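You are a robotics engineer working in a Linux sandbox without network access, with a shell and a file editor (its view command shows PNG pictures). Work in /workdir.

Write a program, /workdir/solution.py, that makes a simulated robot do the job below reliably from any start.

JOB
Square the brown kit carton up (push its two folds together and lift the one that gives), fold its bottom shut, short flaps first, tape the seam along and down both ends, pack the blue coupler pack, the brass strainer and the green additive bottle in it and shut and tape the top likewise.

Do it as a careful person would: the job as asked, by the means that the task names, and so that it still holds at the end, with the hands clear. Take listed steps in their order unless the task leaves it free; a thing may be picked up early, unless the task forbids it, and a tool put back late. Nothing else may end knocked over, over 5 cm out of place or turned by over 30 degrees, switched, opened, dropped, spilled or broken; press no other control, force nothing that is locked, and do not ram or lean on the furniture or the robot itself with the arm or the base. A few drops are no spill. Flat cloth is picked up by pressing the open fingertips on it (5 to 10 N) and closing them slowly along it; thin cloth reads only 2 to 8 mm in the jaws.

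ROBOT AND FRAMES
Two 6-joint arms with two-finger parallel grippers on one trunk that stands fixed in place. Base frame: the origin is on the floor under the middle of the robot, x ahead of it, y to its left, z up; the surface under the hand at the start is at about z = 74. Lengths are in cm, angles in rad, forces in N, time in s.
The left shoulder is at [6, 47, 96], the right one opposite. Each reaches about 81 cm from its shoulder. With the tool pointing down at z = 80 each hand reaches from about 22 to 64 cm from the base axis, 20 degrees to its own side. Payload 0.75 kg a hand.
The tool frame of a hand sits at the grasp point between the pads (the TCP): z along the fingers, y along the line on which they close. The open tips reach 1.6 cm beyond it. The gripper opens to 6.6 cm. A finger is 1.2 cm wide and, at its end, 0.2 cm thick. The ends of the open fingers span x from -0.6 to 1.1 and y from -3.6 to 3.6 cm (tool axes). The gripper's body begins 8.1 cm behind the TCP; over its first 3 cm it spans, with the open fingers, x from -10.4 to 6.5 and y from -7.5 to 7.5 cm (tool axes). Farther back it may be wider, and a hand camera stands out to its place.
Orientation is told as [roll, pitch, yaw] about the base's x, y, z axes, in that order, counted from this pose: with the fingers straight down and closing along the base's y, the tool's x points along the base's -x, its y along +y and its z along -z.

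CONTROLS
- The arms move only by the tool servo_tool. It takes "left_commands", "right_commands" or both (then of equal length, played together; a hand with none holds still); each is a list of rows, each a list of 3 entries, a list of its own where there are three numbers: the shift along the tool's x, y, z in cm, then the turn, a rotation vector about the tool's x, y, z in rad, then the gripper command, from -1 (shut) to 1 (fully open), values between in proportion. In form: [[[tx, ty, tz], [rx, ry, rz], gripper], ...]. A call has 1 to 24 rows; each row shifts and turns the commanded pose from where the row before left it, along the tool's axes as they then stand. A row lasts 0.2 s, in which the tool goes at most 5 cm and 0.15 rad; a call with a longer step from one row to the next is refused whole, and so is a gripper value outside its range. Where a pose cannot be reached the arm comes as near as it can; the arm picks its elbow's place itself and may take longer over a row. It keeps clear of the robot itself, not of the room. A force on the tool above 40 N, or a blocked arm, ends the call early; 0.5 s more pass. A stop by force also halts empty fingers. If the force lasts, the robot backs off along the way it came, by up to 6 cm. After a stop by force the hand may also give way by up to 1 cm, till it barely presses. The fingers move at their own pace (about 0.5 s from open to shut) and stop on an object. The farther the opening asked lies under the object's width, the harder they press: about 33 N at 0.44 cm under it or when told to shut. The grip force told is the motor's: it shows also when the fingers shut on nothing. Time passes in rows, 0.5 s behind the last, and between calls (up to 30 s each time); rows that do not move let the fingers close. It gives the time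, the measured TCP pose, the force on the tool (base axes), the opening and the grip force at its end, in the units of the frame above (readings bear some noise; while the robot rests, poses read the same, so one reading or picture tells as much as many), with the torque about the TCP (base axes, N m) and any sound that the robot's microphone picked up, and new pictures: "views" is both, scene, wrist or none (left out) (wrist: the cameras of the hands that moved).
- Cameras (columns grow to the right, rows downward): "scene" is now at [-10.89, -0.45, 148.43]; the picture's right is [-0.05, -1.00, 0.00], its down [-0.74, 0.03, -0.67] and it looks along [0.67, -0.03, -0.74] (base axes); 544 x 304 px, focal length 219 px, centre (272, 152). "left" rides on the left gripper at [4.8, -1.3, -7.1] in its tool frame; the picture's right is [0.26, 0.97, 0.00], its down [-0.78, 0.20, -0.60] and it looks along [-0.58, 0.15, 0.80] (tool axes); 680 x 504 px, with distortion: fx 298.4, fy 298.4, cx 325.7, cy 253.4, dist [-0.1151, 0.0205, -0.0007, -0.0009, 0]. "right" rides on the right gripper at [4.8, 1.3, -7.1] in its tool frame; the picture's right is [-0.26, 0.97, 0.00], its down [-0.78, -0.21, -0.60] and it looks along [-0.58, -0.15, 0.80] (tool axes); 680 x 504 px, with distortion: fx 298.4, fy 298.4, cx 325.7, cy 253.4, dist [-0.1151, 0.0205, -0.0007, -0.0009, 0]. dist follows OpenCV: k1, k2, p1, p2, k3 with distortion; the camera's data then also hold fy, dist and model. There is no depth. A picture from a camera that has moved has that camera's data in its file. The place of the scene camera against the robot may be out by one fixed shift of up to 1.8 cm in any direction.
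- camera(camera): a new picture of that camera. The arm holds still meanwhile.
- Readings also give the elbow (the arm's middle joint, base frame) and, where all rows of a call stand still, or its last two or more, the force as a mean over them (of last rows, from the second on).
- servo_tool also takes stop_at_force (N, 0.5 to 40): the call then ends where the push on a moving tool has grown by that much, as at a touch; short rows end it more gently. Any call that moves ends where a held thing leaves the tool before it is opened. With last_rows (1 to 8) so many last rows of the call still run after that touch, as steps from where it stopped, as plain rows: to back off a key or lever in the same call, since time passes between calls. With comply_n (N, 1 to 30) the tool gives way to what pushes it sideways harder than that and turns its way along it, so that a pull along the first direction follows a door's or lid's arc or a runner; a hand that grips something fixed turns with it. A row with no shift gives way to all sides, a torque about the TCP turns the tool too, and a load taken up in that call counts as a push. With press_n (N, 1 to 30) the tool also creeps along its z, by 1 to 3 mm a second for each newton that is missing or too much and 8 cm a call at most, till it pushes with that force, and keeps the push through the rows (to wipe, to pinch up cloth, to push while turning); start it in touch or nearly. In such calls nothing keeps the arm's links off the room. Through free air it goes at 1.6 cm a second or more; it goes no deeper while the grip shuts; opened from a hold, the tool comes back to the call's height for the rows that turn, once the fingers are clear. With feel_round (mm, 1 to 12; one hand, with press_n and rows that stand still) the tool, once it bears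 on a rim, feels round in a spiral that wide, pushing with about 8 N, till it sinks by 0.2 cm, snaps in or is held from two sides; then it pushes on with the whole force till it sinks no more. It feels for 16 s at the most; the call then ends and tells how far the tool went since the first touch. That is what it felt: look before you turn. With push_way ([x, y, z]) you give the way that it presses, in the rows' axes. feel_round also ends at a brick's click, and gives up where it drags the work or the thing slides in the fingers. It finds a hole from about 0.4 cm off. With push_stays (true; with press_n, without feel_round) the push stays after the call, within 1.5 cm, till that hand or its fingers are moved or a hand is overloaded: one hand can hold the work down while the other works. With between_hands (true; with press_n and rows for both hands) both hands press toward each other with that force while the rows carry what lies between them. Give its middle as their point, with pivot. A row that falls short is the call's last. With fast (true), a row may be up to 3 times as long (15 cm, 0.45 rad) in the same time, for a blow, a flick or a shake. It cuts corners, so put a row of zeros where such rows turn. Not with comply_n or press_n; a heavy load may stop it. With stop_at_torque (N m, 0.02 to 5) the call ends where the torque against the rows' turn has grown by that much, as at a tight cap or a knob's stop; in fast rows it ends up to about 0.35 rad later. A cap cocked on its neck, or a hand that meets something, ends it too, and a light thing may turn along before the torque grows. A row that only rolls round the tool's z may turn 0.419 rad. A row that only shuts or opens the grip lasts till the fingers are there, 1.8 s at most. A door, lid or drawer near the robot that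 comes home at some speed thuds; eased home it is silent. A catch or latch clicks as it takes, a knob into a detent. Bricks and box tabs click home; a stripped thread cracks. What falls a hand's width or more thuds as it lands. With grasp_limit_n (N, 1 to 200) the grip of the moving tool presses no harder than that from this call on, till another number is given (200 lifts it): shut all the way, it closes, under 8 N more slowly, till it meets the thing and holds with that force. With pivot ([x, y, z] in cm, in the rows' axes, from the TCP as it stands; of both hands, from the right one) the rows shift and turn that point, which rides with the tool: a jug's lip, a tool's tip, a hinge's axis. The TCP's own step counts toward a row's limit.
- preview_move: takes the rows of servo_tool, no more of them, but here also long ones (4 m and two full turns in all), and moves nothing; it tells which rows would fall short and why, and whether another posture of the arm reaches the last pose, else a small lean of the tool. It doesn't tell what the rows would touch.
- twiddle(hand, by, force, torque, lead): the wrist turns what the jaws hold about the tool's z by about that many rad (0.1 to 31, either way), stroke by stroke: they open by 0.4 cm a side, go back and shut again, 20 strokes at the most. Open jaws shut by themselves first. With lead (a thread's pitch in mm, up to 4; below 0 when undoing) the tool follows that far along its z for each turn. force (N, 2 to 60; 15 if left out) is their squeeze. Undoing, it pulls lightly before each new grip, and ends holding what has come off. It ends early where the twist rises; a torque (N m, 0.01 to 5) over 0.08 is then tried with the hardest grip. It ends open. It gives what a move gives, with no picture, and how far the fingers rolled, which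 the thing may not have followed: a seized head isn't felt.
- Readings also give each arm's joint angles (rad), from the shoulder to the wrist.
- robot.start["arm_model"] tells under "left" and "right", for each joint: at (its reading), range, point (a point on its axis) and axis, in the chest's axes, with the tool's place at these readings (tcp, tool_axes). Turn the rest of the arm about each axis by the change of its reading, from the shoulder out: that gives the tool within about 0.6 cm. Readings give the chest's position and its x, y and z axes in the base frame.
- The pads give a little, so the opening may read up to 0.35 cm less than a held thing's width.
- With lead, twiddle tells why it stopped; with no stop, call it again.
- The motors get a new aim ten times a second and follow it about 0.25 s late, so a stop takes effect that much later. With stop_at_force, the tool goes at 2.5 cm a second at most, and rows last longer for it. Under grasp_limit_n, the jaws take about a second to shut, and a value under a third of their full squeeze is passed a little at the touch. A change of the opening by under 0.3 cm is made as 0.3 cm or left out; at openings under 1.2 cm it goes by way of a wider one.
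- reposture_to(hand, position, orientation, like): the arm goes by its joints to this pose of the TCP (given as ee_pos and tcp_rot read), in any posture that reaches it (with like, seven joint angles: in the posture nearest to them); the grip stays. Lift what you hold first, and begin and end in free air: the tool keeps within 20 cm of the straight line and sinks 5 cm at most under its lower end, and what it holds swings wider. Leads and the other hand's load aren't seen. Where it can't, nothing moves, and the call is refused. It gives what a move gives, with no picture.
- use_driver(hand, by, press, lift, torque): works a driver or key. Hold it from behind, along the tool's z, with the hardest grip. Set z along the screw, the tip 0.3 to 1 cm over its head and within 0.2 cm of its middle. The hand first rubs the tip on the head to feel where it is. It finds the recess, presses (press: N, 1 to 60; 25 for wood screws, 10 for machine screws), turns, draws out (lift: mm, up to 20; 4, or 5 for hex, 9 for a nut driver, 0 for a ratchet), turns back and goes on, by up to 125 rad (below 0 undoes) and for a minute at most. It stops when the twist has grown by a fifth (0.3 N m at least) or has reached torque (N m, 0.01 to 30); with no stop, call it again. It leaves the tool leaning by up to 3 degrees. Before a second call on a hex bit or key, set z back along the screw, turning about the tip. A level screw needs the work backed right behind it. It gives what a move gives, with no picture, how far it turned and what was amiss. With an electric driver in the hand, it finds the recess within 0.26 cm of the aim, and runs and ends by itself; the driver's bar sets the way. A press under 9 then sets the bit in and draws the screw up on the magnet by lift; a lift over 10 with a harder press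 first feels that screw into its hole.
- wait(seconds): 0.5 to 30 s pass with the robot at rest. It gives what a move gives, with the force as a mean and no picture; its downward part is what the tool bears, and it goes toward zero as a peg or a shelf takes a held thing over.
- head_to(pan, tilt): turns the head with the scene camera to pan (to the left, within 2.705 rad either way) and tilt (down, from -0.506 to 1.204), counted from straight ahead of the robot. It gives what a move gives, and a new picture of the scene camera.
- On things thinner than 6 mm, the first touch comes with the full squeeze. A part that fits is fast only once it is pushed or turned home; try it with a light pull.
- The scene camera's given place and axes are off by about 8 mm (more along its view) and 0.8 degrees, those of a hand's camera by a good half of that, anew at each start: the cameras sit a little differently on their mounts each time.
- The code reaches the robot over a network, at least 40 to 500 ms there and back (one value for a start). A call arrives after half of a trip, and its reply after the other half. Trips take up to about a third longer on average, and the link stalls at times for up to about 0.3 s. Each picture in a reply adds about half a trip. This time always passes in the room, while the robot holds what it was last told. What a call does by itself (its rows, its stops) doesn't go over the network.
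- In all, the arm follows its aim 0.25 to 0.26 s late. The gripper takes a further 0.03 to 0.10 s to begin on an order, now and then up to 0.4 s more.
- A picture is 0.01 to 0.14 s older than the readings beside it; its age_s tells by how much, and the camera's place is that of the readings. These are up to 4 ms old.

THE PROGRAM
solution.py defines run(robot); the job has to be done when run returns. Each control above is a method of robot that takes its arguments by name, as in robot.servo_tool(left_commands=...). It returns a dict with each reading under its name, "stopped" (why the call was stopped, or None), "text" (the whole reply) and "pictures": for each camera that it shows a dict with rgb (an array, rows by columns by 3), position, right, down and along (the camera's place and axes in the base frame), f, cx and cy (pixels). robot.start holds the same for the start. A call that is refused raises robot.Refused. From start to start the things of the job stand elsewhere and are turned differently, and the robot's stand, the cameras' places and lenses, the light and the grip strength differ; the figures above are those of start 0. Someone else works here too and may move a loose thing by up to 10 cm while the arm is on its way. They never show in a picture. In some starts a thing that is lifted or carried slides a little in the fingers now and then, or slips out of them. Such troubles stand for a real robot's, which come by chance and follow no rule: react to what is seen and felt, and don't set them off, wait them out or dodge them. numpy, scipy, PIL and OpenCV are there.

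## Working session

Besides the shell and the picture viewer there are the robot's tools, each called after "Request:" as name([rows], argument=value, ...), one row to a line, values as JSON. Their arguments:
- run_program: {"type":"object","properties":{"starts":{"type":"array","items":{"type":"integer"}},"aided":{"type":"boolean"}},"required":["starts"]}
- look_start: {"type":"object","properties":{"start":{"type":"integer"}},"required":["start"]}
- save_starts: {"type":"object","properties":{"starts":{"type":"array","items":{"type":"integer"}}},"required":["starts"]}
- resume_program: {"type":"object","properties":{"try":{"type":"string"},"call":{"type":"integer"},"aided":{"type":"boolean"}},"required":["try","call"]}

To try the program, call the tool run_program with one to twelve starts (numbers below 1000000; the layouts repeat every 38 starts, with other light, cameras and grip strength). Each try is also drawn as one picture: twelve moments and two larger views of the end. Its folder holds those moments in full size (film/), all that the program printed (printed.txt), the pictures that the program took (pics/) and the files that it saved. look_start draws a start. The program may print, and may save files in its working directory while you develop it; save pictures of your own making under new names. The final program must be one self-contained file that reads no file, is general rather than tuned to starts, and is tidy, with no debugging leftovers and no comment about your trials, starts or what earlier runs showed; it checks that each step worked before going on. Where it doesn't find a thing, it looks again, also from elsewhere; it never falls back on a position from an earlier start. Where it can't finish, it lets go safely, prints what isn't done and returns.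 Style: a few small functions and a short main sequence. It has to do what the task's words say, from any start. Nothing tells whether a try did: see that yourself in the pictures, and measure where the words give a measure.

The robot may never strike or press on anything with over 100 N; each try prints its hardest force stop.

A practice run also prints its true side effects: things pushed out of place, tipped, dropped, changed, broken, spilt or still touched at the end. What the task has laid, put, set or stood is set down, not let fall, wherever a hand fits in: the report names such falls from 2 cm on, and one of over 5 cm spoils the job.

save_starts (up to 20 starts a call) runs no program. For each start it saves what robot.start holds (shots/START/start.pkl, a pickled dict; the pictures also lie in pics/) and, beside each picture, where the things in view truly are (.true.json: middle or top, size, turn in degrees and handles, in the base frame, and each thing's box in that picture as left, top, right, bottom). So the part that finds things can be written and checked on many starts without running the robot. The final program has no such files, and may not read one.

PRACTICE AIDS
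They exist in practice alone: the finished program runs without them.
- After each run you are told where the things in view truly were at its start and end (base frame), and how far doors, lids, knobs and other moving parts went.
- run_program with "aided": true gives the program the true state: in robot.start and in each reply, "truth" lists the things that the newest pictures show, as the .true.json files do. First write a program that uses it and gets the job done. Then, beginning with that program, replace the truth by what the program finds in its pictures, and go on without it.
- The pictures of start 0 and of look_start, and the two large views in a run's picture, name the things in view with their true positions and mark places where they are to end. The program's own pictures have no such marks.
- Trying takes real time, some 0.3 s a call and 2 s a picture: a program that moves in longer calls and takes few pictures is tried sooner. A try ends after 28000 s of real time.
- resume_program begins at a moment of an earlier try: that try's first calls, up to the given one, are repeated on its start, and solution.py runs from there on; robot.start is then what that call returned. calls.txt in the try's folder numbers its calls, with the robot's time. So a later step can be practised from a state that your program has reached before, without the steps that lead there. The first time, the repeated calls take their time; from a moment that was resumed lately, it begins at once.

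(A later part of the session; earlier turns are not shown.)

```bash
cd /workdir && sed -n 1,420p solution.py
```

```text
"""Square up a flat carton, shut and tape its bottom, pack three things in it, and shut and tape its top.

Lengths are in cm, angles in rad unless said otherwise, forces in N; frames are 4 x 4 matrices in the base frame.
"""
import itertools
from collections import namedtuple
from contextlib import suppress
from dataclasses import dataclass

import cv2
import numpy as np
from numpy.linalg import inv
from scipy.ndimage import map_coordinates
from scipy.spatial.transform import Rotation

# ---------------------------------------------------------------- frames and arms

TABLE = 74.0
SIDE = {'left': 1.0, 'right': -1.0}
SHOULDER = {hand: np.array([6.0, 47.0 * side, 96.0]) for hand, side in SIDE.items()}
X, Y, Z = np.eye(3)
QUARTER = np.pi / 2
DOWN = np.diag([-1.0, 1.0, -1.0])
UPPER, BEND, FORE, HAND = 30.585, 0.196, 30.0, 19.97
LOW = np.array([-3.05, -1.81, 0.035, -3.05, -1.83, -3.05])
HIGH = np.array([3.05, 1.22, 3.10, 3.05, 2.19, 3.05])


def turn(axis, angle):
    """Rotation matrix about a unit axis."""
    return cv2.Rodrigues(np.asarray(axis, float) * float(angle))[0]


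def rotvec(R):
    return Rotation.from_matrix(R).as_rotvec()


def unit(v):
    return np.asarray(v, float) / np.linalg.norm(v)


def wrap(a, period=2 * np.pi):
    return (a + period / 2) % period - period / 2


def frame(p, R=np.eye(3)):
    T = np.eye(4)
    T[:3, :3], T[:3, 3] = R, p
    return T


def chain(hand, q):
    """The joints' points and axes, and the tool frame, at the joint angles q."""
    s, shoulder = -SIDE[hand], SHOULDER[hand]
    A = turn(Z, s * q[0])
    B = A @ turn(Y, q[1] + q[2])
    C = B @ turn(Z, s * q[3]) @ turn(Y, q[4])
    elbow = shoulder + A @ turn(Y, q[1] + BEND)[:, 2] * UPPER
    wrist = elbow + B[:, 2] * FORE
    return (np.array([shoulder, shoulder, elbow, wrist, wrist, wrist]),
            np.array([s * Z, A[:, 1], A[:, 1], s * B[:, 2], C[:, 1], s * C[:, 2]]),
            frame(wrist + C[:, 2] * HAND, C @ turn(Z, s * q[5])))


def forward(hand, q):
    return chain(hand, q)[2]


def torques(hand, q, loads):
    """Joint torques (N m) of forces (base axes) that act at points of the tool frame."""
    points, axes, T = chain(hand, q)
    return sum((np.cross(T[:3] @ np.r_[at, 1] - points, force) * axes).sum(1) for at, force in loads) / 100


def own_weight(hand, q):
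    points, axes, _ = chain(hand, q)
    elbow, wrist = (points[2:4] - points[0]) @ np.cross(axes[1], Z)
    links = [0, 0.0916 * elbow + 0.0368 * wrist, 0.0368 * (wrist - elbow), 0, 0, 0]
    return torques(hand, q, [([-1.5, 0, -11], -7.84 * Z)]) + links


def postures(hand, T):
    """The two elbow-up joint vectors that give the tool frame T; none if it is too far."""
    s = -SIDE[hand]
    w = T[:3, 3] - HAND * T[:3, 2] - SHOULDER[hand]
    d = np.linalg.norm(w)
    if not 12 < d < UPPER + FORE - 0.1:
        return []
    yaw = np.arctan2(w[1], w[0])
    upper = np.arccos(w[2] / d) - np.arccos((UPPER ** 2 + d * d - FORE ** 2) / (2 * UPPER * d))
    fore = np.arccos(w[2] / d) + np.arccos((FORE ** 2 + d * d - UPPER ** 2) / (2 * FORE * d))
    M = (turn(Z, yaw) @ turn(Y, fore)).T @ T[:3, :3]
    a, b = np.arctan2(M[1, 2], M[0, 2]), np.arccos(np.clip(M[2, 2], -1, 1))
    c = np.arctan2(M[2, 1], -M[2, 0])
    arm = [s * yaw, upper - BEND, fore - upper + BEND]
    return [np.array(arm + [s * a, b, s * c]),
            np.array(arm + [wrap(s * a + np.pi), -b, wrap(s * c + np.pi)])]


def inverse(hand, T, near):
    options = postures(hand, T)
    return min(options, key=lambda q: np.abs(q - near).sum()) if options else None


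def tool(p, along, closing):
    """Tool frame at p with the fingers along one direction, closing nearest to another."""
    z = unit(along)
    y = unit(np.asarray(closing, float) - z * np.dot(closing, z))
    return frame(p, np.column_stack([np.cross(y, z), y, z]))


def blend(A, B, t):
    return frame(A[:3, 3] + t * (B[:3, 3] - A[:3, 3]), A[:3, :3] @ turn(rotvec(A[:3, :3].T @ B[:3, :3]), t))


# ---------------------------------------------------------------- pictures

PLATE_TOP = np.array([[18.3, -55, 84.3], [18.3, 55, 84.3], [0, 55, 84.3], [0, -55, 84.3]])


def carry(T, points):
    return np.asarray(points, float) @ T[:3, :3].T + T[:3, 3]


def scatter(frames, points):
    """Each point carried by its own frame."""
    return np.einsum('nij,nj->ni', frames[:, :3, :3], points) + frames[:, :3, 3]


def nudge(x):
    """Frame from a shift and a rotation vector."""
    return frame(x[:3], turn(x[3:6], 1))


def on_table(x, y, yaw):
    return frame([x, y, TABLE], turn(Z, yaw))


def place_of(T):
    return np.array([T[0, 3], T[1, 3], np.arctan2(T[1, 0], T[0, 0])])


def joint_error(hand, q, cal):
    """True less read joint angles: fixed offsets, and a shoulder that bends under the arm."""
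    return cal[6:12] + cal[12] * own_weight(hand, q) * np.eye(6)[1]


def true_pose(hand, q, cal):
    return forward(hand, q + joint_error(hand, q, cal))


class View:
    """One picture, its lens, and the colour maps that the searches run on."""

    def __init__(self, name, picture, q):
        self.name, self.q, self.rgb = name, q, picture['rgb']
        self.pose = frame(picture['position'], np.array([picture[k] for k in ('right', 'down', 'along')]).T)
        self.tool = np.eye(4) if q is None else forward(name, q)
        self.mount = inv(self.tool) @ self.pose
        self.focal = np.array([picture['f'], picture.get('fy', picture['f'])])
        self.centre = np.array([picture['cx'], picture['cy']]) - 0.5
        self.dist = np.array(picture.get('dist', np.zeros(5)), float)
        smooth = cv2.GaussianBlur(self.rgb.astype(np.float32), (0, 0), 0.8)
        flat = smooth[::4, ::4].reshape(-1, 3)
        white = np.median(flat[flat.min(1) >= np.percentile(flat.min(1), 92)], axis=0)
        if np.ptp(white) > 0.25 * white.max():
            white = np.full(3, white.max())
        self.colour = smooth / white
        if q is None:
            cv2.fillPoly(self.colour, [self.pixels(PLATE_TOP).astype(np.int32)], (0, 0, 0))
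        red, _, blue = self.colour.transpose(2, 0, 1)
        self.bright = self.colour.max(2)
        self.brown = (red - blue) / (red + blue + 0.15)
        self.hue = cv2.cvtColor(cv2.GaussianBlur(self.colour.astype(np.float32), (0, 0), 0.8), cv2.COLOR_RGB2HSV)[..., 0]
        self.vivid = np.ptp(self.colour, axis=2) / (self.bright + 0.2)

    def correct(self, cal):
        """Take the camera's pose from a calibration."""
        c = cal[self.name]
        self.tool = np.eye(4) if self.q is None else true_pose(self.name, self.q, c)
        self.pose = self.tool @ self.mount @ nudge(c)
        return self

    def pixels(self, points):
        d = (np.asarray(points, float) - self.pose[:3, 3]) @ self.pose[:3, :3]
        xy = d[..., :2] / np.maximum(d[..., 2:], 0.1)
        r = np.minimum((xy ** 2).sum(-1, keepdims=True), 4.0)
        k1, k2, p1, p2, _ = self.dist
        skew = np.array([p2, p1])
        return (xy * (1 + k1 * r + k2 * r * r + 2 * (xy @ skew)[..., None]) + r * skew) * self.focal + self.centre

    def rays(self, pixels):
        xy = (np.asarray(pixels, float).reshape(-1, 1, 2) - self.centre) / self.focal
        xy = cv2.undistortPointsIter(xy, np.eye(3), self.dist, None, None, (cv2.TERM_CRITERIA_COUNT, 20, 0))[:, 0]
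        return np.column_stack([xy, np.ones(len(xy))]) @ self.pose[:3, :3].T

    def on_level(self, pixels, z):
        rays = self.rays(pixels)
        return self.pose[:3, 3] + rays * ((z - self.pose[2, 3]) / np.minimum(rays[:, 2:], -1e-3))


def sample(image, pixels):
    return map_coordinates(image, [pixels[..., 1], pixels[..., 0]], order=1, cval=np.nan)


def first_hit(eye, points, frames, halves):
    """Share of the way from the eye to each point at which the first box is met."""
    back = inv(frames)
    start = (back[:, :3, :3] @ eye + back[:, :3, 3])[:, None]
    way = (points - eye) @ back[:, :3, :3].transpose(0, 2, 1) + 1e-9
    a, b = (-halves[:, None] - start) / way, (halves[:, None] - start) / way
    enter, leave = np.minimum(a, b).max(2), np.maximum(a, b).min(2)
    return np.where((enter < leave) & (enter > 0), enter, np.inf).min(0)


def outline(view, frames, halves, step=1.0):
    """Points on the silhouette of a set of boxes: box index, place in the box, pixel, outward normal."""
    eye, found = view.pose[:3, 3], []
    for i, (T, h) in enumerate(zip(frames, halves)):
        c = carry(inv(T), eye)
        for a, s, t in itertools.product(range(3), (-1, 1), (-1, 1)):
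            corner, along = np.roll([0, s, t], a), np.eye(3)[a]
            if h[a] > 0.6 and np.count_nonzero(corner * c > h) == 1:
                p = corner * h + np.linspace(0.4 - h[a], h[a] - 0.4, int(2 * h[a] / step) + 1)[:, None] * along
                out = unit(np.cross(along, p[0] - c))
                out = T[:3, :3] @ out * np.sign(out @ corner)
                found.append((np.full(len(p), i), p, carry(T, p), np.tile(out, (len(p), 1))))
    index, local, world, out = (np.concatenate(v) for v in zip(*found))
    out *= np.linalg.norm(world - eye, axis=1, keepdims=True) / view.focal[0]
    free = (world - eye) @ view.pose[:3, 2] > 2
    for gap in (0.3, 2.0, 5.0):
        free &= np.isinf(first_hit(eye, world + gap * out, frames, halves))
    pixel = view.pixels(world[free])
    tangent = view.pixels(world[free] + 0.01 * np.cross(out[free], world[free] - eye)) - pixel
    normal = tangent[:, ::-1] * [-1, 1] / np.linalg.norm(tangent, axis=1, keepdims=True)
    return index[free], local[free], pixel, normal


def brown_edges(view, pixel, normal, reach):
    """Where brown ends along each normal, and which of these edges are clear."""
    steps = np.arange(-reach - 3, reach + 3.1)
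    line = pixel[:, None] + steps[:, None] * normal[:, None]
    brown, bright = sample(view.brown, line), sample(view.bright, line)
    blue = sample(view.colour[..., 2], line)
    drop = np.nan_to_num(brown[:, :-4] - brown[:, 4:])
    clear = (drop > 0.055) & (brown[:, :-4] > 0.09) & (brown[:, 4:] < 0.11) & (bright[:, 4:] > 0.42)
    score = np.nan_to_num(blue[:, 3:-1] - blue[:, 1:-3])
    best = np.clip((score * clear * (1 - 0.5 * np.abs(steps[2:-2]) / (reach + 1))).argmax(1), 1, score.shape[1] - 2)
    rows = np.arange(len(pixel))
    a, b, c = (score[rows, best + k] for k in (-1, 0, 1))
    offset = steps[best + 2] + np.clip(0.5 * (a - c) / np.minimum(a - 2 * b + c, -1e-6), -0.5, 0.5)
    return pixel + offset[:, None] * normal, clear[rows, best] & (b > 0.03) & (b >= np.maximum(a, c))


def match(view, model, reach, edges=brown_edges):
    index, local, pixel, normal = outline(view, *model)
    seen, good = edges(view, pixel, normal, reach)
    return index[good], local[good], seen[good], normal[good]


def misfit(view, frames, matches):
    index, local, seen, normal = matches
    return ((view.pixels(scatter(frames[index], local)) - seen) * normal).sum(1)


def settle(residual, x, prior, spread, noise, rounds=3, trust=0.15):
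    """Robust Gauss-Newton steps on pixel residuals, with a Gaussian prior."""
    x = np.array(x, float)
    for _ in range(rounds):
        r = residual(x)
        J = np.column_stack([(residual(x + d * 1e-3) - r) * 1e3 for d in np.diag(spread)])
        w = trust / (noise ** 2 + r ** 2)
        x -= spread * np.linalg.solve(J.T @ (J * w[:, None]) + np.eye(len(x)), J.T @ (w * r) + (x - prior) / spread)
    return x


# ---------------------------------------------------------------- the carton's shape

LENGTH, WIDTH, DEPTH, BOARD, FLAP, SLOT = 22.0, 15.0, 10.0, 0.36, 7.6, 0.35
LYING = np.column_stack([X, -Z, Y])


def carton(T, angle=np.pi / 2, bottom=np.zeros(4), top=np.zeros(4)):
    """The twelve boards of the carton. Its frame has x along the seam and z from bottom to top;
    the walls are counted -x, -y, +x, +y, and a flap's angle grows as it is folded in."""
    slant = WIDTH / 2 * np.array([np.cos(angle), -np.sin(angle), 0])
    corners = [s * LENGTH / 2 * X + t * slant for s, t in ((-1, -1), (-1, 1), (1, 1), (1, -1), (-1, -1))]
    frames, halves = [], []
    for i, (a, b) in enumerate(zip(corners, corners[1:])):
        half, height = np.linalg.norm(b - a) / 2, DEPTH / 2 + BOARD * (0.5 + i % 2)
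        R = turn(Z, np.arctan2(b[1] - a[1], b[0] - a[0]))
        wall = T @ frame((a + b) / 2 - R[:, 1] * BOARD / 2, R)
        frames.append(wall)
        halves.append([half, BOARD / 2, height])
        for end, fold in ((-1, bottom[i]), (1, top[i])):
            frames.append(wall @ frame(end * height * Z, turn(X, -end * fold)) @ frame(end * FLAP / 2 * Z))
            halves.append([half - SLOT, BOARD / 2, FLAP / 2])
    return np.array(frames), np.array(halves)


def lying(x, y, yaw, angle):
    """Frame of the carton on its long wall; x, y is the middle of that wall."""
    return frame([x, y, TABLE + BOARD], turn(Z, yaw)) @ frame(WIDTH / 2 * np.array([np.cos(angle), 0, np.sin(angle)]), LYING)


# ---------------------------------------------------------------- motion

FRICTION = np.array([0.003, 0.017, 0.009, 0.003, 0.0055, 0.004])
SAG = np.array([0, 0.0033, 0.0018, 0.013, 0.011, 0])
GIVE = np.array([0.007, 0.004, 0.004, 0.0113, 0.008, 0.09])
TIP = np.array([0.3, 0, 1.6])
HULL = np.array([[x, s * y, z] for s in (-1, 1) for x, y, z in (
    (0.3, 3.6, 1.6), (2.7, 5.7, -4), (-2.7, 5.7, -4), (1.6, 7.5, -8), (-1.6, 7.5, -8), (6.4, 2.2, -8),
    (-10.2, 2.2, -9.8), (-11.2, 2.2, -12), (3, 3, -21), (-3, 3, -21))])
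REST = np.array([0.1, -0.25, 1.85, 0, 1.3, 0])


class Stuck(Exception):
    """A step of the job can't be done."""


class Rig:
    """The robot, with its calibration and with moves to true poses in the base frame."""

    def __init__(self, robot):
        self.robot, self.reply = robot, robot.start
        self.cal = {'scene': np.zeros(6), 'left': np.zeros(13), 'right': np.zeros(13)}
        self.aim = {h: self.read_pose(h) for h in SIDE}
        self.goal = {h: self.joints(h) for h in SIDE}
        self.lead = {h: np.zeros(6) for h in SIDE}
        self.grip = {h: 1.0 for h in SIDE}
        self.push = {h: np.zeros(3) for h in SIDE}
        self.point = {h: TIP for h in SIDE}
        self.load = {h: [] for h in SIDE}
        self.hull = {h: HULL for h in SIDE}
        self.tall = self.shape = self.carton = self.home = self.held = None
        self.kit = {}
        self.heard = ''

    def anchor(self, *hands):
        """Command the present poses outright, so that the commanded poses are known."""
        for hand in hands:
            self.relax(hand)
            q = self.goal[hand] - SAG * own_weight(hand, self.goal[hand])
            T = self.aim[hand] = forward(hand, q)
            try:
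                self.reply = self.robot.reposture_to(hand=hand, position=T[:3, 3].tolist(), like=np.insert(q, 2, 0).tolist(),
                                                     orientation=Rotation.from_matrix(T[:3, :3] @ DOWN).as_euler('xyz').tolist())
            except self.robot.Refused:
                self.aim[hand] = self.read_pose(hand)

    def read_pose(self, hand):
        return frame(self.reply[hand + '_ee_pos'], Rotation.from_euler('xyz', self.reply[hand + '_tcp_rot']).as_matrix() @ DOWN)

    def joints(self, hand):
        return np.delete(self.reply[hand + '_joint angles'], 2)

    def pose(self, hand):
        return true_pose(hand, self.joints(hand), self.cal[hand])

    def target(self, hand):
        return true_pose(hand, self.goal[hand], self.cal[hand])

    def tip(self, hand):
        return carry(self.pose(hand), TIP)

    def lag(self, hand):
        """How far the fingertips, or the point that works in their place, are from where they were sent."""
        return carry(self.pose(hand) - self.target(hand), self.point[hand])

    def views(self):
        return [View(n, p, self.joints(n) if n in SIDE else None).correct(self.cal) for n, p in self.reply['pictures'].items()]

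    def look(self, name):
        picture = self.robot.camera(camera=name)['pictures'][name]
        return View(name, picture, self.joints(name) if name in SIDE else None).correct(self.cal)

    def solve(self, hand, T, near):
        q = inverse(hand, T, near)
        if q is None:
            raise Stuck('the %s hand cannot reach %s' % (hand, T[:3, 3].round(1)))
        return np.clip(q - joint_error(hand, q, self.cal[hand]), LOW, HIGH)

    def track(self, hand, q, stop):
        """Joint vectors on the way to a stop: straight to a frame, or by the joints to a joint vector."""
        if stop.ndim == 1:
            return np.linspace(q, stop, 13)
        start, path = true_pose(hand, q, self.cal[hand]), [q]
        for t in np.linspace(0, 1, 13)[1:]:
            path.append(self.solve(hand, blend(start, stop, t), path[-1]))

    def plan(self, stops, speed):
        """One joint vector a row for each hand; the hands pass their stops together."""
        paths = {h: [self.goal[h]] for h in stops}
        for k in range(max(map(len, stops.values()))):
            for h, s in stops.items():
                paths[h].extend(self.track(h, paths[h][-1], s[min(k, len(s) - 1)])[1:])
        cost = 1e-6
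        for h, path in paths.items():
            T = np.array([forward(h, q) for q in path])
            D = inv(T[:-1]) @ T[1:]
            cost = np.maximum.reduce([cost + np.zeros(len(D)), np.linalg.norm(D[:, :3, 3], axis=1) / (0.2 * speed),
                                      np.linalg.norm(rotvec(D[:, :3, :3]), axis=1) / min(0.11, 0.012 * speed),
                                      np.abs(np.diff(path, axis=0)).max(1) / 0.15])
        clock = np.r_[0, np.cumsum(cost)]
        ticks = np.linspace(0, clock[-1], int(np.ceil(clock[-1])) + 1)[1:]
        return {h: np.column_stack([np.interp(ticks, clock, j) for j in np.transpose(p)]) for h, p in paths.items()}

    def rows(self, hand, path, pushes):
        """Servo rows along a joint path, led by what friction, weight and the wanted push hold back."""
        rows = []
        for q, self.push[hand] in zip(path, pushes):
            step = q - self.goal[hand]
            most = np.minimum(10 * np.abs(step), 1.3 * FRICTION)
            self.lead[hand] = self.lead[hand] + np.clip(np.sign(step) * FRICTION - self.lead[hand], -most, most)
            strain = GIVE * torques(hand, q, [(self.point[hand], self.push[hand])] + self.load[hand]) - SAG * own_weight(hand, q)
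            D = inv(self.aim[hand]) @ forward(hand, np.clip(q + self.lead[hand] + strain, LOW, HIGH))
            shift, spin = D[:3, 3], rotvec(D[:3, :3])
            shift, spin = shift / max(1, np.linalg.norm(shift) / 4.95), spin / max(1, np.linalg.norm(spin) / 0.149)
```

```bash
cd /workdir && sed -n 420,560p solution.py; cat dev/recal.py; cat dev/dbg.py; cat dev/main.py
```

```text
            shift, spin = shift / max(1, np.linalg.norm(shift) / 4.95), spin / max(1, np.linalg.norm(spin) / 0.149)
            self.goal[hand], self.aim[hand] = q, self.aim[hand] @ nudge(np.r_[shift, spin])
            rows.append([shift.tolist(), spin.tolist(), float(self.grip[hand])])
        return rows

    def attempt(self, left=None, right=None, speed=18.0, views='none', rest=0, push=None, **options):
        """Move one or both hands through their stops. False if the robot stopped on the way."""
        stops = {h: s if isinstance(s, list) else [s] for h, s in (('left', left), ('right', right)) if s is not None}
        paths = {h: np.vstack([p] + [p[-1]] * rest) for h, p in self.plan(stops, speed).items()}
        count = len(next(iter(paths.values())))
        share = np.minimum(np.arange(1, count + 1) / (count - rest), 1)[:, None]
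        pushes = {h: self.push[h] * (1 - share) + (push or self.push).get(h, self.push[h]) * share for h in stops}
        self.heard = ''
        for k in range(0, count, 24):
            commands = {h + '_commands': self.rows(h, p[k:k + 24], pushes[h][k:k + 24]) for h, p in paths.items()}
            self.reply = self.robot.servo_tool(views=views if k + 24 >= count else 'none', **commands, **options)
            self.heard += self.reply.get('heard', '')
            if self.reply['stopped'] or any('out of reach' in key for key in self.reply):
                self.anchor(*SIDE)
                return False
        return True

    def move(self, tries=1, **motion):
        if not any(self.attempt(**motion) for _ in range(tries)):
            raise Stuck('an arm was stopped on its way')

    def floor(self, points):
        """The height under which a travelling hand might meet something."""
        x = points[:, 0]
        height = np.maximum(np.where(x < 22, 13.0, 9.5), np.minimum(1.6 * (x - 58), 30) * (np.abs(points[:, 1] + 20) < 38))
        if self.tall is not None:
            U, extent = self.tall
            height = np.maximum(height, (extent[2] + 1.5) * (np.abs(carry(inv(U), points))[:, :2] < extent[:2] + 5).all(1))
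        return TABLE + height

    def clear_path(self, hand, end):
        """Joint vectors to the end: over everything on the table, and off the other arm's side."""
        def hull(q):
            return carry(true_pose(hand, q, self.cal[hand]), self.hull[hand])
        path = np.linspace(self.goal[hand], end, 13)
        inmost = min(4, *((SIDE[hand] * hull(q)[:, 1]).min() - 1 for q in path[[0, -1]]))
        lift = np.zeros(len(path))
        for k, q in enumerate(path):
            while (SIDE[hand] * hull(q)[:, 1]).min() < inmost:
                q[0] -= 0.02
            while lift[k] < 1 and (lambda p: (p[:, 2] < self.floor(p)).any())(hull(q - lift[k] * np.eye(6)[1])):
                lift[k] += 0.02
        path[:, 1] -= np.minimum(np.maximum.accumulate(lift), np.maximum.accumulate(lift[::-1])[::-1])
        return [*path, end]

    def travel(self, speed=22.0, views='none', **ways):
        """Take hands through free air to joint vectors, or to the first frames of the ways that they are to follow."""
        ends = {h: self.posture(h, w) if isinstance(w, list) else w for h, w in ways.items()}
        self.move(speed=speed, views=views, rest=int(views != 'none'), **{h: self.clear_path(h, q) for h, q in ends.items()})
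        for h, q in ends.items():
            if np.abs(self.joints(h) - q).max() > 1.5:
                raise Stuck('the %s wrist took another posture' % h)

    def posture(self, hand, way):
        """The joint vector at the first frame from which the whole way is followed best."""
        def cost(q):
            path = [q]
            for T in way[1:]:
                path.extend(self.track(hand, path[-1], T))
            pinched = np.maximum(0.12 - np.minimum(path - LOW, HIGH - path), 0).max(0).sum()
            return 200 * pinched + np.abs(q - self.goal[hand]).sum() + np.abs(q[3:]).sum() / 2
        options = [self.solve(hand, way[0], q) for q in postures(hand, way[0]) or [self.goal[hand]]]
        return min(options, key=cost)

    def trim(self, *hands, within=0.15):
        """Work off what friction and load have left of the last move."""
        for _ in range(3):
            off = [h for h in hands if within < np.linalg.norm((self.pose(h) - self.target(h))[:3, 3]) < 1.5]
            if not off:
                break
            for h in off:
                error = self.goal[h] - self.joints(h)
                pull = np.where(error * self.lead[h] < 0, np.sign(error) * FRICTION * 0.8, self.lead[h] + error)
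                self.lead[h] = np.where(np.abs(error) > 0.0015, pull, self.lead[h])
            self.move(rest=1, **{h: self.goal[h] for h in off})

    def relax(self, *hands):
        """Stop pressing: aim at where the hands are."""
        for h in hands:
            self.goal[h], self.lead[h], self.push[h] = self.joints(h), np.zeros(6), np.zeros(3)

    def jaws(self, force=200, **openings):
        """Set the openings in cm and wait for the fingers."""
        self.grip.update({h: w / 3.3 - 1 for h, w in openings.items()})
        return self.attempt(rest=3, grasp_limit_n=force, **{h: self.goal[h] for h in openings})

    def width(self, hand):
        return self.reply[hand + '_grip_width']


def tips(p, along, camera):
    """Tool frame with the fingertips at p, pointing along one direction, the camera toward another."""
    return tool(p, along, np.cross(along, camera)) @ frame(-TIP)


def eased(hand, T, reach=58.5, point=TIP):
    """The tool frame leant about its fingertips, or another point, toward the shoulder till the arm reaches it."""
    shoulder, pivot = SHOULDER[hand], carry(T, point)
    for _ in range(120):
        wrist = carry(T, -HAND * Z)
        if np.linalg.norm(wrist - shoulder) < reach:
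            break
        T = frame(pivot, turn(unit(np.cross(pivot - wrist, pivot - shoulder)), 0.01)) @ frame(-pivot) @ T
    return T


def gaze(hand, eye, target, roll):
    """Tool frame that puts the hand's camera at eye, with the target seen just clear of the fingers."""
    camera = np.array([4.8, -1.3 * SIDE[hand], -7.1])
    line = tool(camera, [-0.2, 0.05 * SIDE[hand], 1], Y)
    return tool(eye, np.subtract(target, eye), Y) @ frame(0, turn(Z, roll)) @ inv(line)


# ---------------------------------------------------------------- the loose things

COMPASS = np.array([np.cos(np.arange(24) * np.pi / 12), np.sin(np.arange(24) * np.pi / 12)])
ANY_YAW = np.arange(12) * np.pi / 6


def block(xs, ys, zs):
    return np.array(list(itertools.product(xs, ys, zs)), float)


def rod(a, b, radius, sides=6):
    """Corners of a prism from a to b."""
    R = tool(0, np.subtract(b, a), Z + 1e-3 * Y)[:3, :3]
    ring = np.array([radius * R @ turn(Z, 2 * np.pi * k / sides)[:, 0] for k in range(sides)])
    return np.vstack([ring + a, ring + b])


@dataclass(eq=False)
class Thing:
    """A loose thing: its tints (ranges of hue and vividness), half size, coloured parts, ways to rest,
    and grips (point, axis, width)."""
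    name: str
    tints: list
# recal.py RUN CALL STEP SHAPE x y yaw angles.. : fake log.pkl for a plain run (needs save_starts); resume with FIX='rig.anchor(*SIDE)' NODRY=1
exec(open('/workdir/dev/off.py').read())
from PIL import Image
d=rundir(sys.argv[1]); S=pickle.load(open('shots/%s/start.pkl'%sys.argv[1].split('.')[1],'rb'))
def pic(f):
    p=json.load(open(f[:-4]+'.json')); p['rgb']=np.array(Image.open(f).convert('RGB')); return p
views=[]
for h in SIDE:
    M=View(h,S['pictures'][h],qq(S,h)).mount
    for f in sorted(glob.glob(d+'/pics/*_%s.png'%h))[1:6]:
        p=pic(f); views.append(View(h,p,postures(h,View('scene',p,None).pose@inv(M))[0]))
sc=sorted(glob.glob(d+'/pics/*_scene.png'))
views.append(View('scene',pic(sc[2]),None))
class R: start=S
rig=Rig(R); rig.cal=adjust(views,find_flat(views[-1])); print(rig.cal)
rig.home=find_thing(View('scene',pic(sc[3]),None).correct(rig.cal),GUN).frame; print(place_of(rig.home))
rig.step=int(sys.argv[3]); rig.shape=None if sys.argv[4]=='None' else sys.argv[4]; rig.carton=np.array(sys.argv[5:],float)
pickle.dump([dict(n=int(sys.argv[2]),rig={k:v for k,v in vars(rig).items() if k not in('robot','reply')},r={})],open(d+'/log.pkl','wb'))
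import pickle
np.set_printoptions(suppress=True,linewidth=200,precision=2)
class Spy:
    def __init__(s,robot):
        s.r=robot; s.start=robot.start; s.Refused=robot.Refused; s.log=[dict(name='start',r=robot.start)]; s.truth={}; s.rig=None; s.n=0
        s.note(robot.start)
    def note(s,r):
        for t in r.get('truth',[]): s.truth[t['name'].replace('brown kit carton ','')]=dict(t,n=s.n)
    def __getattr__(s,name):
        def f(**kw):
            r=getattr(s.r,name)(**kw); s.n+=1; s.note(r)
            import copy
            st=None if s.rig is None else copy.deepcopy({k:({t.name:T for t,T in v.items()} if k=='kit' else getattr(v,'__name__',v)) for k,v in vars(s.rig).items() if k not in('robot','reply')})
            s.log.append(dict(name=name,kw=kw,r=r,rig=st,n=s.n))
            if r.get('stopped') and 'held thing' not in r['stopped']: print('  STOP',s.n,r['stopped'][11:].split(';')[0])
            for k,v in r.items():
                if not any(w in k for w in ['ee_pos','tcp_rot','force','torque','grip_width','joint','elbow','chest','head','truth','pictures','text','stopped','heard','taken','stops so far']) and k!='t': print('  MSG',s.n,k,v)
            return r
        return f
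    def box(s,dx=(.5,0,0)):
        t=max((s.truth[k] for k in('left wall','back wall') if k in s.truth),key=lambda t:t['n']+.5*('back' in t['name']))
        back='back' in t['name']; a=np.radians(180-t['now'] if back else t['now']); z=-unit(t['axis']); d=np.subtract(t['pivot'],t['centre']); d=unit(d-z*(d@z))
        sl=7.5*np.array([np.cos(a),-np.sin(a),0]); piv=sl+(11 if back else -11)*X; dl=unit(piv-carton(np.eye(4),a)[0][3 if back else 0][:3,3])
        R=np.column_stack([d,np.cross(z,d),z])@np.column_stack([dl,np.cross(Z,dl),Z]).T
        return frame(t['pivot']-R@piv+dx,R)
    def mark(s): s.rig.reply=s.wait(seconds=.5)
    def save(s): pickle.dump(s.log,open('log.pkl','wb'))
    def state(s,tag=''):
        o=[]
        for k,t in s.truth.items():
            if t['n']!=s.n: continue
            if 'now' in t and (abs(t['now'])<1 or k=='back wall'): continue
            if 'now' in t: o.append(''.join(w[:2] if i==0 else w[0] for i,w in enumerate(k.split()[:2]))+'=%d'%t['now'])
            elif k=='brown kit carton' or (k=='red tape gun' and t['tilt']+abs(t['yaw']-5)>0): o.append('%s%s y%d t%d'%(k[-3:],t['centre'],t['yaw'],t['tilt']))
        r=s.rig.reply
        print(s.n,tag,' '.join(sorted(o)),*['|%s %s e%s F%s w%.2f'%(h[0],s.rig.pose(h)[:3,3].round(1),(s.rig.pose(h)-s.rig.target(h))[:3,3].round(1),np.round(r[h+'_wrist_force']),r[h+'_grip_width']) for h in SIDE])
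def run(robot):
    spy=Spy(robot); rig=Rig(spy); spy.rig=rig
    if RESUME:
        import base64; spy.n,st=pickle.loads(base64.b64decode(RESUME)); vars(rig).update(st); spy.note(robot.start); rig.kit={t:rig.kit[t.name] for t in KIT if t.name in rig.kit}
        exec(FIX)
        if isinstance(getattr(rig,'shape',0),str): rig.shape=globals()[rig.shape]
    try: main(rig,spy)
    except SystemExit: pass
    except Exception:
        import traceback; print('FAILED at',spy.n,*[l.strip()[-70:] for l in traceback.format_exc().splitlines()[3:] if 'File' in l or l[0]!=' '],sep='\n  ')
    finally: spy.save()

def main(rig,spy):
    G=globals()
    def tap(name,say):
        f=G[name]
        def g(*a,**k):
            r=f(*a,**k); spy.notes.append((spy.n,name,say(r,*a))); return r
        G[name]=g
    spy.notes=spy.log[0]['notes']=[]
    tap('locate',lambda r,v,shape,*a:'%s %.2f %s %s'%(shape.__name__,r[0],r[1][:2],np.degrees(r[1][2:]).round()))
    tap('measure_grip',lambda r,*a:str(carry(handle()@inv(rig.held),ROLLER)-ROLLER))
    tap('band',lambda r,*a:'%.2f'%(r.min()/r.max()))
    tap('unpacked',lambda r,*a:str([place_of(inv(on_table(*rig.carton[:3]))@T).round(1).tolist() for t,T in rig.kit.items() if t not in r]))
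    lg=let_go
    def let(rig):
        import traceback,sys; print('  at',spy.n,[f.name+':%d'%f.lineno for f in traceback.extract_tb(sys.exc_info()[2])][1:-1])
        if os.environ.get('DRYRUN') or HALT or rig.step==0: raise SystemExit
        lg(rig)
    G['let_go']=let
    for k in range(getattr(rig,'step',0),min(LAST+1,len(STEPS))):
        rig.step=k
        if k: spy.mark(); print('[%d@%d]'%(k,spy.n),end=' ')
        if not persist(rig,*STEPS[k][1:]): print('GAVE UP'); break
    else: rig.step=LAST+1; spy.mark(); print('[end@%d]'%spy.n)
    print('band',*[n[2] for n in spy.notes if n[1]=='band'])
import os
```

```bash
cd /workdir && sed -n 560,720p solution.py; cat dev/mont.py | head -30; cat dev/ed.py; cat dev/off.py
```

```text
    tints: list
    half: tuple
    parts: list
    rests: list = (np.eye(3),)
    grips: list = ()


Sighting = namedtuple('Sighting', 'misfit frame seen sure')
PACK = Thing('blue coupler pack', [(200, 240, 0.2, 1), (180, 270, 0.04, 1)], (4.5, 2.4, 1.7),
             [block((-4.5, 4.5), (-2.4, 2.4), (-1.7, 1.7))],
             [np.eye(3), turn(X, QUARTER), turn(Y, QUARTER)], [(0.6 * Z, Y, 4.8), (0 * Z, Z, 3.4)])
STRAINER = Thing('brass strainer', [(39, 54, 0.15, 1), (42, 58, 0.12, 1)], (2.6, 2.35, 1.2),
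                 [np.vstack([rod([-2.6, -1, 0], [2.6, -1, 0], 1.27), rod([1.0, 1.3, 0], [1.3, 1.8, 0], 0.87)])],
                 [np.eye(3), turn(X, np.pi)], [(-0.8 * Y, X, 5.2), ([-1.8, -1, 0], Y, 2.7)])
BOTTLE = Thing('green additive bottle', [(105, 165, 0.07, 1)], (2.5, 1.6, 3.9),
               [np.vstack([block((-2.5, 2.5), (-0.85, 0.85), (-3.5, 1.8)), block((-1.8, 1.8), (-1.55, 1.55), (-3.5, 1.8))])],
               [np.eye(3), turn(X, QUARTER), turn(Y, QUARTER)], [(0.4 * Z, Y, 3.2), (0.4 * Z, X, 5.0)])
GUN = Thing('tape gun', [(-14, 14, 0.25, 1)], (15.35, 6.25, 2.9),
            [rod([3.3, 0.85, 2.4], [3.3, 0.85, 2.45], 3.63, 24), block((-15.35, -2.7), (-2.67, -0.63), (-2.0, 1.2))])
SHEET = Thing('flat carton', [(26, 42, 0.14, 0.4)], (18.5, 13.1, 0.45), [block((-11, 26), (-13.1, 13.1), (-0.45, 0.45))])
KIT = (PACK, STRAINER, BOTTLE)


def contours(view, low, high, dull, gaudy):
    mask = ((view.hue - low) % 360 < high - low) & (view.vivid > dull)
    mask = cv2.morphologyEx(mask.astype(np.uint8), cv2.MORPH_CLOSE, np.ones((3, 3)))
    mask &= cv2.dilate(view.vivid, np.ones((5, 5))) < gaudy
    return cv2.findContours(mask, cv2.RETR_LIST, cv2.CHAIN_APPROX_NONE)[0]


def patches(view, thing):
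    """For each patch of a thing's colour: how far it reaches each way, and where nothing cuts it off."""
    cover = cv2.erode(((view.bright < 0.33) & (view.vivid < 0.12)).astype(np.uint8), np.ones((3, 3)))
    cover = cv2.dilate(cover, np.ones((11, 11)), borderType=cv2.BORDER_CONSTANT, borderValue=1)
    found = []
    for line in (line for tint in thing.tints for line in contours(view, *tint)):
        if cv2.contourArea(line, True) < -12:
            far = line[(line[:, 0] @ COMPASS).argmax(0), 0]
            found.append([(far * COMPASS.T).sum(1) + 0.5, 1 - cover[far[:, 1], far[:, 0]]])
    return np.reshape(found, (-1, 2, 24))


def reaches(view, thing, T):
    return np.array([(view.pixels(carry(T, p)) @ COMPASS).max(0) for p in thing.parts])


def fit_thing(view, found, thing, T, spread):
    """Move a thing's frame till its parts fill the nearest patches."""
    def residual(x):
        return reaches(view, thing, T @ nudge(x)) + x[6] - seen
    x = prior = np.zeros(7)
    scale = view.focal[0] / np.linalg.norm(T[:3, 3] - view.pose[:3, 3])
    seen, sure = found[np.abs(reaches(view, thing, T)[:, None] - found[:, 0]).sum(2).argmin(1)].transpose(1, 0, 2)
    for noise in (1.0, 0.3, 0.1):
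        x = settle(lambda x: (residual(x) * sure).ravel(), x, prior, np.r_[spread, 1] + 1e-6, noise * scale, 2, 20 * noise)
    off = residual(x) / scale
    return Sighting(np.minimum(np.where(sure, np.abs(off), np.maximum(-off, 0.35)), 2).mean(), T @ nudge(x), seen, sure)


def resting(thing, R):
    """A thing's frame, turned by R, over the point that it rests on."""
    return frame(np.abs(R[2]) @ thing.half * Z, R)


def find_thing(view, thing, yaws=ANY_YAW, level=TABLE, boards=None, last=None):
    """The best sighting of a thing on the free part of the table that the boards would not hide, or None.
    In doubt the thing rests as it did last, and near that place."""
    found, sightings = patches(view, thing), []
    for (reach, _), R in itertools.product(found, thing.rests):
        rest = resting(thing, R)
        part = carry(rest, thing.parts[0])
        middle = view.on_level(COMPASS @ reach / 12, level + part[:, 2].mean())[0]
        size = reach.mean() / (view.pixels(part - part.mean(0) + middle) @ COMPASS).max(0).mean()
        hidden = boards and first_hit(view.pose[:3, 3], middle[None], boards[0], boards[1] + 0.5)[0] < 1
        far = 80 if thing is GUN else np.clip(66 + middle[1] / 3, 66, 76)
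        if 0.55 < size < 1.5 and 18 < middle[0] < far and abs(middle[1]) < 85 and not hidden:
            before = frame(middle) if last is None else last
            doubt = 0.05 * (R[2] @ before[2, :3] < 0.8) + 0.05 * (np.linalg.norm(middle - before[:3, 3]) > 13)
            for yaw in yaws:
                start = frame(middle, turn(Z, yaw)) @ frame(-part.mean(0)) @ rest
                s = fit_thing(view, found, thing, start, np.r_[9 - 9 * np.abs(R[2]), np.abs(R[2])])
                sightings.append(s._replace(misfit=s.misfit + doubt))
    return min((s for s in sightings if s.misfit < 0.4), key=lambda s: s.misfit, default=None)


def in_place(view, thing, T):
    """Whether a close view shows a thing's colour at T, and the thing nowhere else."""
    seen = find_thing(view, thing, last=T)
    if seen and seen.misfit < 0.25:
        return np.linalg.norm((seen.frame - T)[:2, 3]) < 2
    return (view.pixels(carry(T, thing.parts[0].mean(0))) @ COMPASS < patches(view, thing)[:, 0] + 10).all(1).any()


# ---------------------------------------------------------------- finding the carton

def tube(x):
    """The carton on its long wall: x, y, yaw and the angle of its end walls."""
    return carton(lying(*x), x[3])


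def upended(x):
    """The carton standing on its open top flaps: x, y, yaw and the four flaps that are up."""
    return carton(on_table(*x[:3]) @ frame(13.15 * Z), QUARTER + SKEW, top=x[3:])


def upright(x):
    """The carton standing on its shut bottom: x, y, yaw and the four flaps that are up."""
    return carton(on_table(*x[:3]) @ frame(5.7 * Z), QUARTER - SKEW, bottom=SHUT, top=x[3:])


FLAT, SKEW = 0.035, 0.04
OPEN, SHUT, SPREAD = np.zeros(4), np.full(4, QUARTER), np.array([0, -0.85, 0, -0.85])
FOLDS = [OPEN, SHUT * [1, 0, 1, 0], SHUT * [1, 0.5, 1, 0.5], SHUT]
FORMS = {tube: [[FLAT], [0.4], [0.9], [1.4]], upended: FOLDS, upright: FOLDS + [SPREAD, SPREAD + FOLDS[1]]}


def seek(view, shape, x, span):
    """Shift and turn the carton to where its outline best parts brown from the rest."""
    brown = np.clip((view.brown - 0.04) / 0.08, 0, 1) * (view.bright > 0.2)
    clear = (1 - brown) * np.where(view.bright > 0.42, 1, 0.5)
    shifts, best = block(*[np.arange(-span, span + 1)] * 2, [0]), (0, x)
    for swing in np.linspace(-0.8, 0.8, 21):
        model = shape(x + swing * np.eye(len(x))[2])
        index, local, _, normal = outline(view, *model, 2.0)
        pixel = view.pixels(scatter(model[0][index], local) + shifts[:, None])
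        score = np.nan_to_num(sample(brown, pixel - 3 * normal) * sample(clear, pixel + 3 * normal)).mean(1)
        score -= 0.004 * np.linalg.norm(shifts, axis=1) + 0.1 * abs(swing)
        if score.max() > best[0]:
            best = score.max(), x + np.r_[shifts[score.argmax(), :2], swing, np.zeros(len(x) - 3)]
    return best[1]


def locate(view, shape, guess, bend, span=13):
    """The share of the carton's outline that a scene view bears out, and its measures, from a guess at them."""
    x = prior = seek(view, shape, np.array(guess, float), span)
    spread = np.r_[2, 2, 0.15, np.full(len(x) - 3, bend)]
    for reach in (9, 6, 4, 3, 3):
        matches = match(view, shape(x), reach)
        x = settle(lambda x: misfit(view, shape(x)[0], matches), x, prior, spread, reach / 4, 2, 0.5)
    _, _, pixel, normal = outline(view, *shape(x))
    inside, outside = pixel - 3 * normal, pixel + 3 * normal
    shown = np.count_nonzero((sample(view.bright, outside) > 0.45) & (sample(view.bright, inside) > 0.35))
    close = np.count_nonzero(np.abs(misfit(view, shape(x)[0], matches)) < 1.5)
    return close / max(45, shown), x


# ---------------------------------------------------------------- calibration

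FINGERTIPS = np.array([[0.8, -3.3, 1.6], [0.8, 3.3, 1.6]])
ARM_SPREAD = np.r_[[0.4] * 3, [0.008] * 3, 0.02, 0.015, 0.015, 0.05, 0.03, 0.04, 0.001]
SURVEY = {'left': [((25, 13, 113), 0.7), ((49, 20, 105), 1.8), ((37, 38, 100), -0.7),
                   ((49, 40, 113), -0.7), ((34, 18, 113), -1.4)],
          'right': [((49, -42, 104), -1.9), ((26, -21, 106), -0.5), ((25, -27, 105), 1.2),
                    ((33, -50, 102), 2.1), ((51, -43, 104), 0.9)]}


def fingertips(views):
    """Pixels of the open fingers' corners: the fingers are what stays dark in all of a hand's views."""
    view = views[0]
    dark = cv2.morphologyEx((np.max([v.bright for v in views], axis=0) < 0.55).astype(np.uint8), cv2.MORPH_OPEN, np.ones((3, 3)))
    pixels, corners = np.argwhere(dark)[:, ::-1], []
import sys,cv2,numpy as np,glob,os
# usage: mont.py out cols scale files...
out,cols,sc=sys.argv[1],int(sys.argv[2]),float(sys.argv[3])
ims=[]
for f in sys.argv[4:]:
    im=cv2.imread(f)
    if 'ROT' in os.environ and im.shape[1]==680: im=im[::-1,::-1].copy()
    if 'CROP' in os.environ:
        a,b,c,d=map(int,os.environ['CROP'].split(',')); im=im[b:d,a:c]
    im=cv2.resize(im,None,fx=sc,fy=sc,interpolation=cv2.INTER_CUBIC if sc>1 else cv2.INTER_AREA)
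    cv2.putText(im,os.path.basename(f)[:-4],(3,14),0,0.5,(0,255,255),1)
    ims.append(im)
H=max(i.shape[0] for i in ims);W=max(i.shape[1] for i in ims)
ims=[np.pad(i,((0,H-i.shape[0]),(0,W-i.shape[1]),(0,0))) for i in ims]
while len(ims)%cols: ims.append(ims[0]*0)
cv2.imwrite(out,np.vstack([np.hstack(ims[i:i+cols]) for i in range(0,len(ims),cols)]))
def sub(f,a,b):
    f='/workdir/dev/%s.py'%f; s=open(f).read(); assert s.count(a)==1,(f,a,s.count(a)); open(f,'w').write(s.replace(a,b))
def fn(f,name,new):
    """replace a top-level function or a method"""
    import re
    f='/workdir/dev/%s.py'%f; s=open(f).read()
    m=re.search(r'^( *)def %s\(.*\n(?:\1 +.*\n|\n(?=\1 +))*'%name,s,re.M); assert m,name
    open(f,'w').write(s[:m.start()]+new.strip('\n')+'\n'+s[m.end():] if new else s[:m.start()]+s[m.end():].lstrip('\n'))
# offline helpers
import os; os.environ["OPENBLAS_NUM_THREADS"]="1"
import pickle,json,sys,time,glob
for _f in open('/workdir/dev/BASE').read().split(): exec(open(f'/workdir/dev/{_f}.py').read())
np.set_printoptions(suppress=True,linewidth=200,precision=2)
def rundir(run):
    n,_,s=str(run).partition('.'); return sorted(glob.glob(f'/workdir/runs/{int(n):03d}_start{s or "*"}'))[0]
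def load(run): return pickle.load(open(rundir(run)+'/log.pkl','rb'))
def qq(r,h): return np.delete(np.array(r[h+'_joint angles']),2)
def allviews(L,only=None):
    out=[]; last=None
    cal=[e['rig']['cal'] for e in L if e.get('rig')][-1]
    for i,e in enumerate(L):
        r=e['r']
        if 'left_joint angles' in r: last=r
        if only is not None and e.get('n',i) not in only: continue
        for n,p in r.get('pictures',{}).items():
            v=View(n,p,qq(last,n) if n in SIDE else None).correct(cal); v.i=i; v.n=e.get('n',i); v.truth={t['name'].replace('brown kit carton ',''):t for t in r.get('truth',[])}; v.reply=last; v.rig=e.get('rig'); out.append(v)
    return out
def dots(im,P,col,r=1):
    for p in P:
        if np.isfinite(p).all() and abs(p).max()<3000: cv2.circle(im,(int(round(p[0]*16)),int(round(p[1]*16))),r*16,col,-1,cv2.LINE_AA,4)
def wire(im,v,frames,halves,col=(0,255,255)):
    for T,h in zip(frames,halves):
        for a,s,t in itertools.product(range(3),(-1,1),(-1,1)):
            p=np.roll([0,s,t],a)*h+np.linspace(-h[a],h[a],8)[:,None]*np.eye(3)[a]
            w=carry(T,p)
            if ((w-v.pose[:3,3])@v.pose[:3,2]>2).all(): cv2.polylines(im,[(v.pixels(w)*16).astype(np.int32)],False,col,1,cv2.LINE_AA,4)
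def sheet(ims,cols,sc=1,out='/workdir/tmp/a.png'):
    H=max(i.shape[0] for i in ims);W=max(i.shape[1] for i in ims)
    ims=[np.pad(i,((0,H-i.shape[0]),(0,W-i.shape[1]),(0,0))) for i in ims]
    while len(ims)%cols: ims.append(ims[0]*0)
    cv2.imwrite(out,cv2.resize(np.vstack([np.hstack(ims[i:i+cols]) for i in range(0,len(ims),cols)]),None,fx=sc,fy=sc,interpolation=cv2.INTER_AREA))
def bgr(v): return v.rgb[:,:,::-1].copy()
grav=own_weight
def rows_of(L,n,h):
    """true tool frames and joints commanded in call n"""
    i=[k for k,e in enumerate(L) if e.get('n')==n][0]; e=L[i]; A=e['rig']['aim'][h]; q=e['rig']['goal'][h]; out=[]
    for r in e['kw'].get(h+'_commands',[])[::-1]:
        p=inverse(h,A,q); q=q if p is None else p; out.append((true_pose(h,q,e['rig']['cal'][h]),q)); A=A@inv(nudge(np.r_[r[0],r[1]]))
    return out[::-1]
def at(L,n): return [e for e in L if e.get('n')==n][0]
def truth(e): return {t['name'].replace('brown kit carton ',''):t for t in e['r'].get('truth',[])}
def crop(v,p,w,size=420):
    u=v.pixels(p); im=cv2.resize(cv2.getRectSubPix(bgr(v),(w,w),tuple(u)),(size,size),interpolation=cv2.INTER_CUBIC); cv2.putText(im,'%s%s'%(v.n,v.name[0]),(3,18),0,.6,(0,255,255),2); return im
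def gun_truth(g,G0):
    """true gun frame from its truth entry, starting from a guess"""
    from scipy.optimize import least_squares
    c=np.array(g['centre'],float); h=np.array(g['handles'][0])-c
    def res(w):
        R=turn(w,1)@G0[:3,:3]; lev=np.hypot(*R[:2,0])
        return np.r_[R@[-9.35,-1.65,0]-h,10*lev*wrap(np.arctan2(R[1,0],R[0,0])-np.radians(g['yaw'])),10*(np.arccos(np.clip(R[2,2],-1,1))-np.radians(g['tilt'])),.05*w]
    r=least_squares(res,np.zeros(3)+1e-3); return frame(c+[.5,0,0],turn(r.x,1)@G0[:3,:3])
```

```bash
cd /workdir && for s in 287 288 289; do echo $s; ls runs/094_start$s/pics | grep png | awk -F_ '$1>255' | tr '\n' ' '; echo; done; ls runs/089_start274/pics | grep png | awk -F_ '$1>255' | tr '\n' ' '
```

```text
287
257_scene.png 268_scene.png 270_scene.png 271_scene.png 273_left.png 274_left.png 275_left.png 280_scene.png 288_scene.png 289_scene.png 291_left.png 292_left.png 293_left.png 307_scene.png 309_scene.png 310_scene.png 312_left.png 313_left.png 314_left.png 315_left.png 316_left.png 318_left.png 322_scene.png 332_scene.png 333_scene.png 335_left.png 382_scene.png 384_scene.png 385_scene.png 387_left.png 402_scene.png 404_scene.png 405_scene.png 407_left.png 422_scene.png 424_scene.png 425_scene.png 427_left.png 
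288
261_scene.png 265_scene.png 269_scene.png 272_scene.png 273_scene.png 275_left.png 276_left.png 277_left.png 285_scene.png 294_scene.png 295_scene.png 297_left.png 298_left.png 299_left.png 306_scene.png 315_scene.png 316_scene.png 318_left.png 320_left.png 321_left.png 322_left.png 329_scene.png 340_scene.png 341_scene.png 343_left.png 346_scene.png 348_scene.png 370_scene.png 372_scene.png 374_scene.png 394_scene.png 396_scene.png 398_scene.png 420_scene.png 422_scene.png 424_scene.png 446_scene.png 448_scene.png 450_scene.png 472_scene.png 474_scene.png 476_scene.png 
289
257_left.png 258_left.png 259_left.png 264_scene.png 275_scene.png 276_scene.png 278_left.png 279_left.png 280_left.png 288_scene.png 298_scene.png 299_scene.png 301_left.png 303_left.png 304_left.png 305_left.png 312_scene.png 323_scene.png 324_scene.png 326_left.png 329_scene.png 331_scene.png 351_scene.png 353_scene.png 355_scene.png 370_scene.png 377_scene.png 379_right.png 386_scene.png 389_scene.png 429_scene.png 431_scene.png 432_scene.png 433_right.png 
256_scene.png 257_scene.png 259_left.png 260_left.png 261_left.png 276_scene.png 277_scene.png 279_left.png 280_left.png 281_left.png 296_scene.png 297_scene.png 299_left.png 301_left.png 302_left.png 303_left.png 319_scene.png 320_scene.png 322_left.png 325_scene.png 327_scene.png 349_scene.png 351_scene.png 353_scene.png 369_scene.png 376_scene.png 378_right.png 384_scene.png 387_scene.png 426_scene.png 428_scene.png 429_scene.png 430_right.png 
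```

Request:
save_starts(starts=[280,287,288,289,286])

```text
shots/280: start.pkl, pics/000_scene.true.json, pics/000_right.true.json, pics/000_left.true.json
shots/287: start.pkl, pics/000_scene.true.json, pics/000_right.true.json, pics/000_left.true.json
shots/288: start.pkl, pics/000_scene.true.json, pics/000_right.true.json, pics/000_left.true.json
shots/289: start.pkl, pics/000_scene.true.json, pics/000_right.true.json, pics/000_left.true.json
shots/286: start.pkl, pics/000_scene.true.json, pics/000_right.true.json, pics/000_left.true.json
```

```bash
cd /workdir && python dev/mont.py tmp/a.png 3 0.62 runs/094_start287/pics/{312,335}_left.png runs/094_start288/pics/{318,343}_left.png runs/094_start289/pics/{301,326}_left.png runs/089_start274/pics/{299,322}_left.png runs/094_start288/pics/322_left.png
```

```text
(no output)
```

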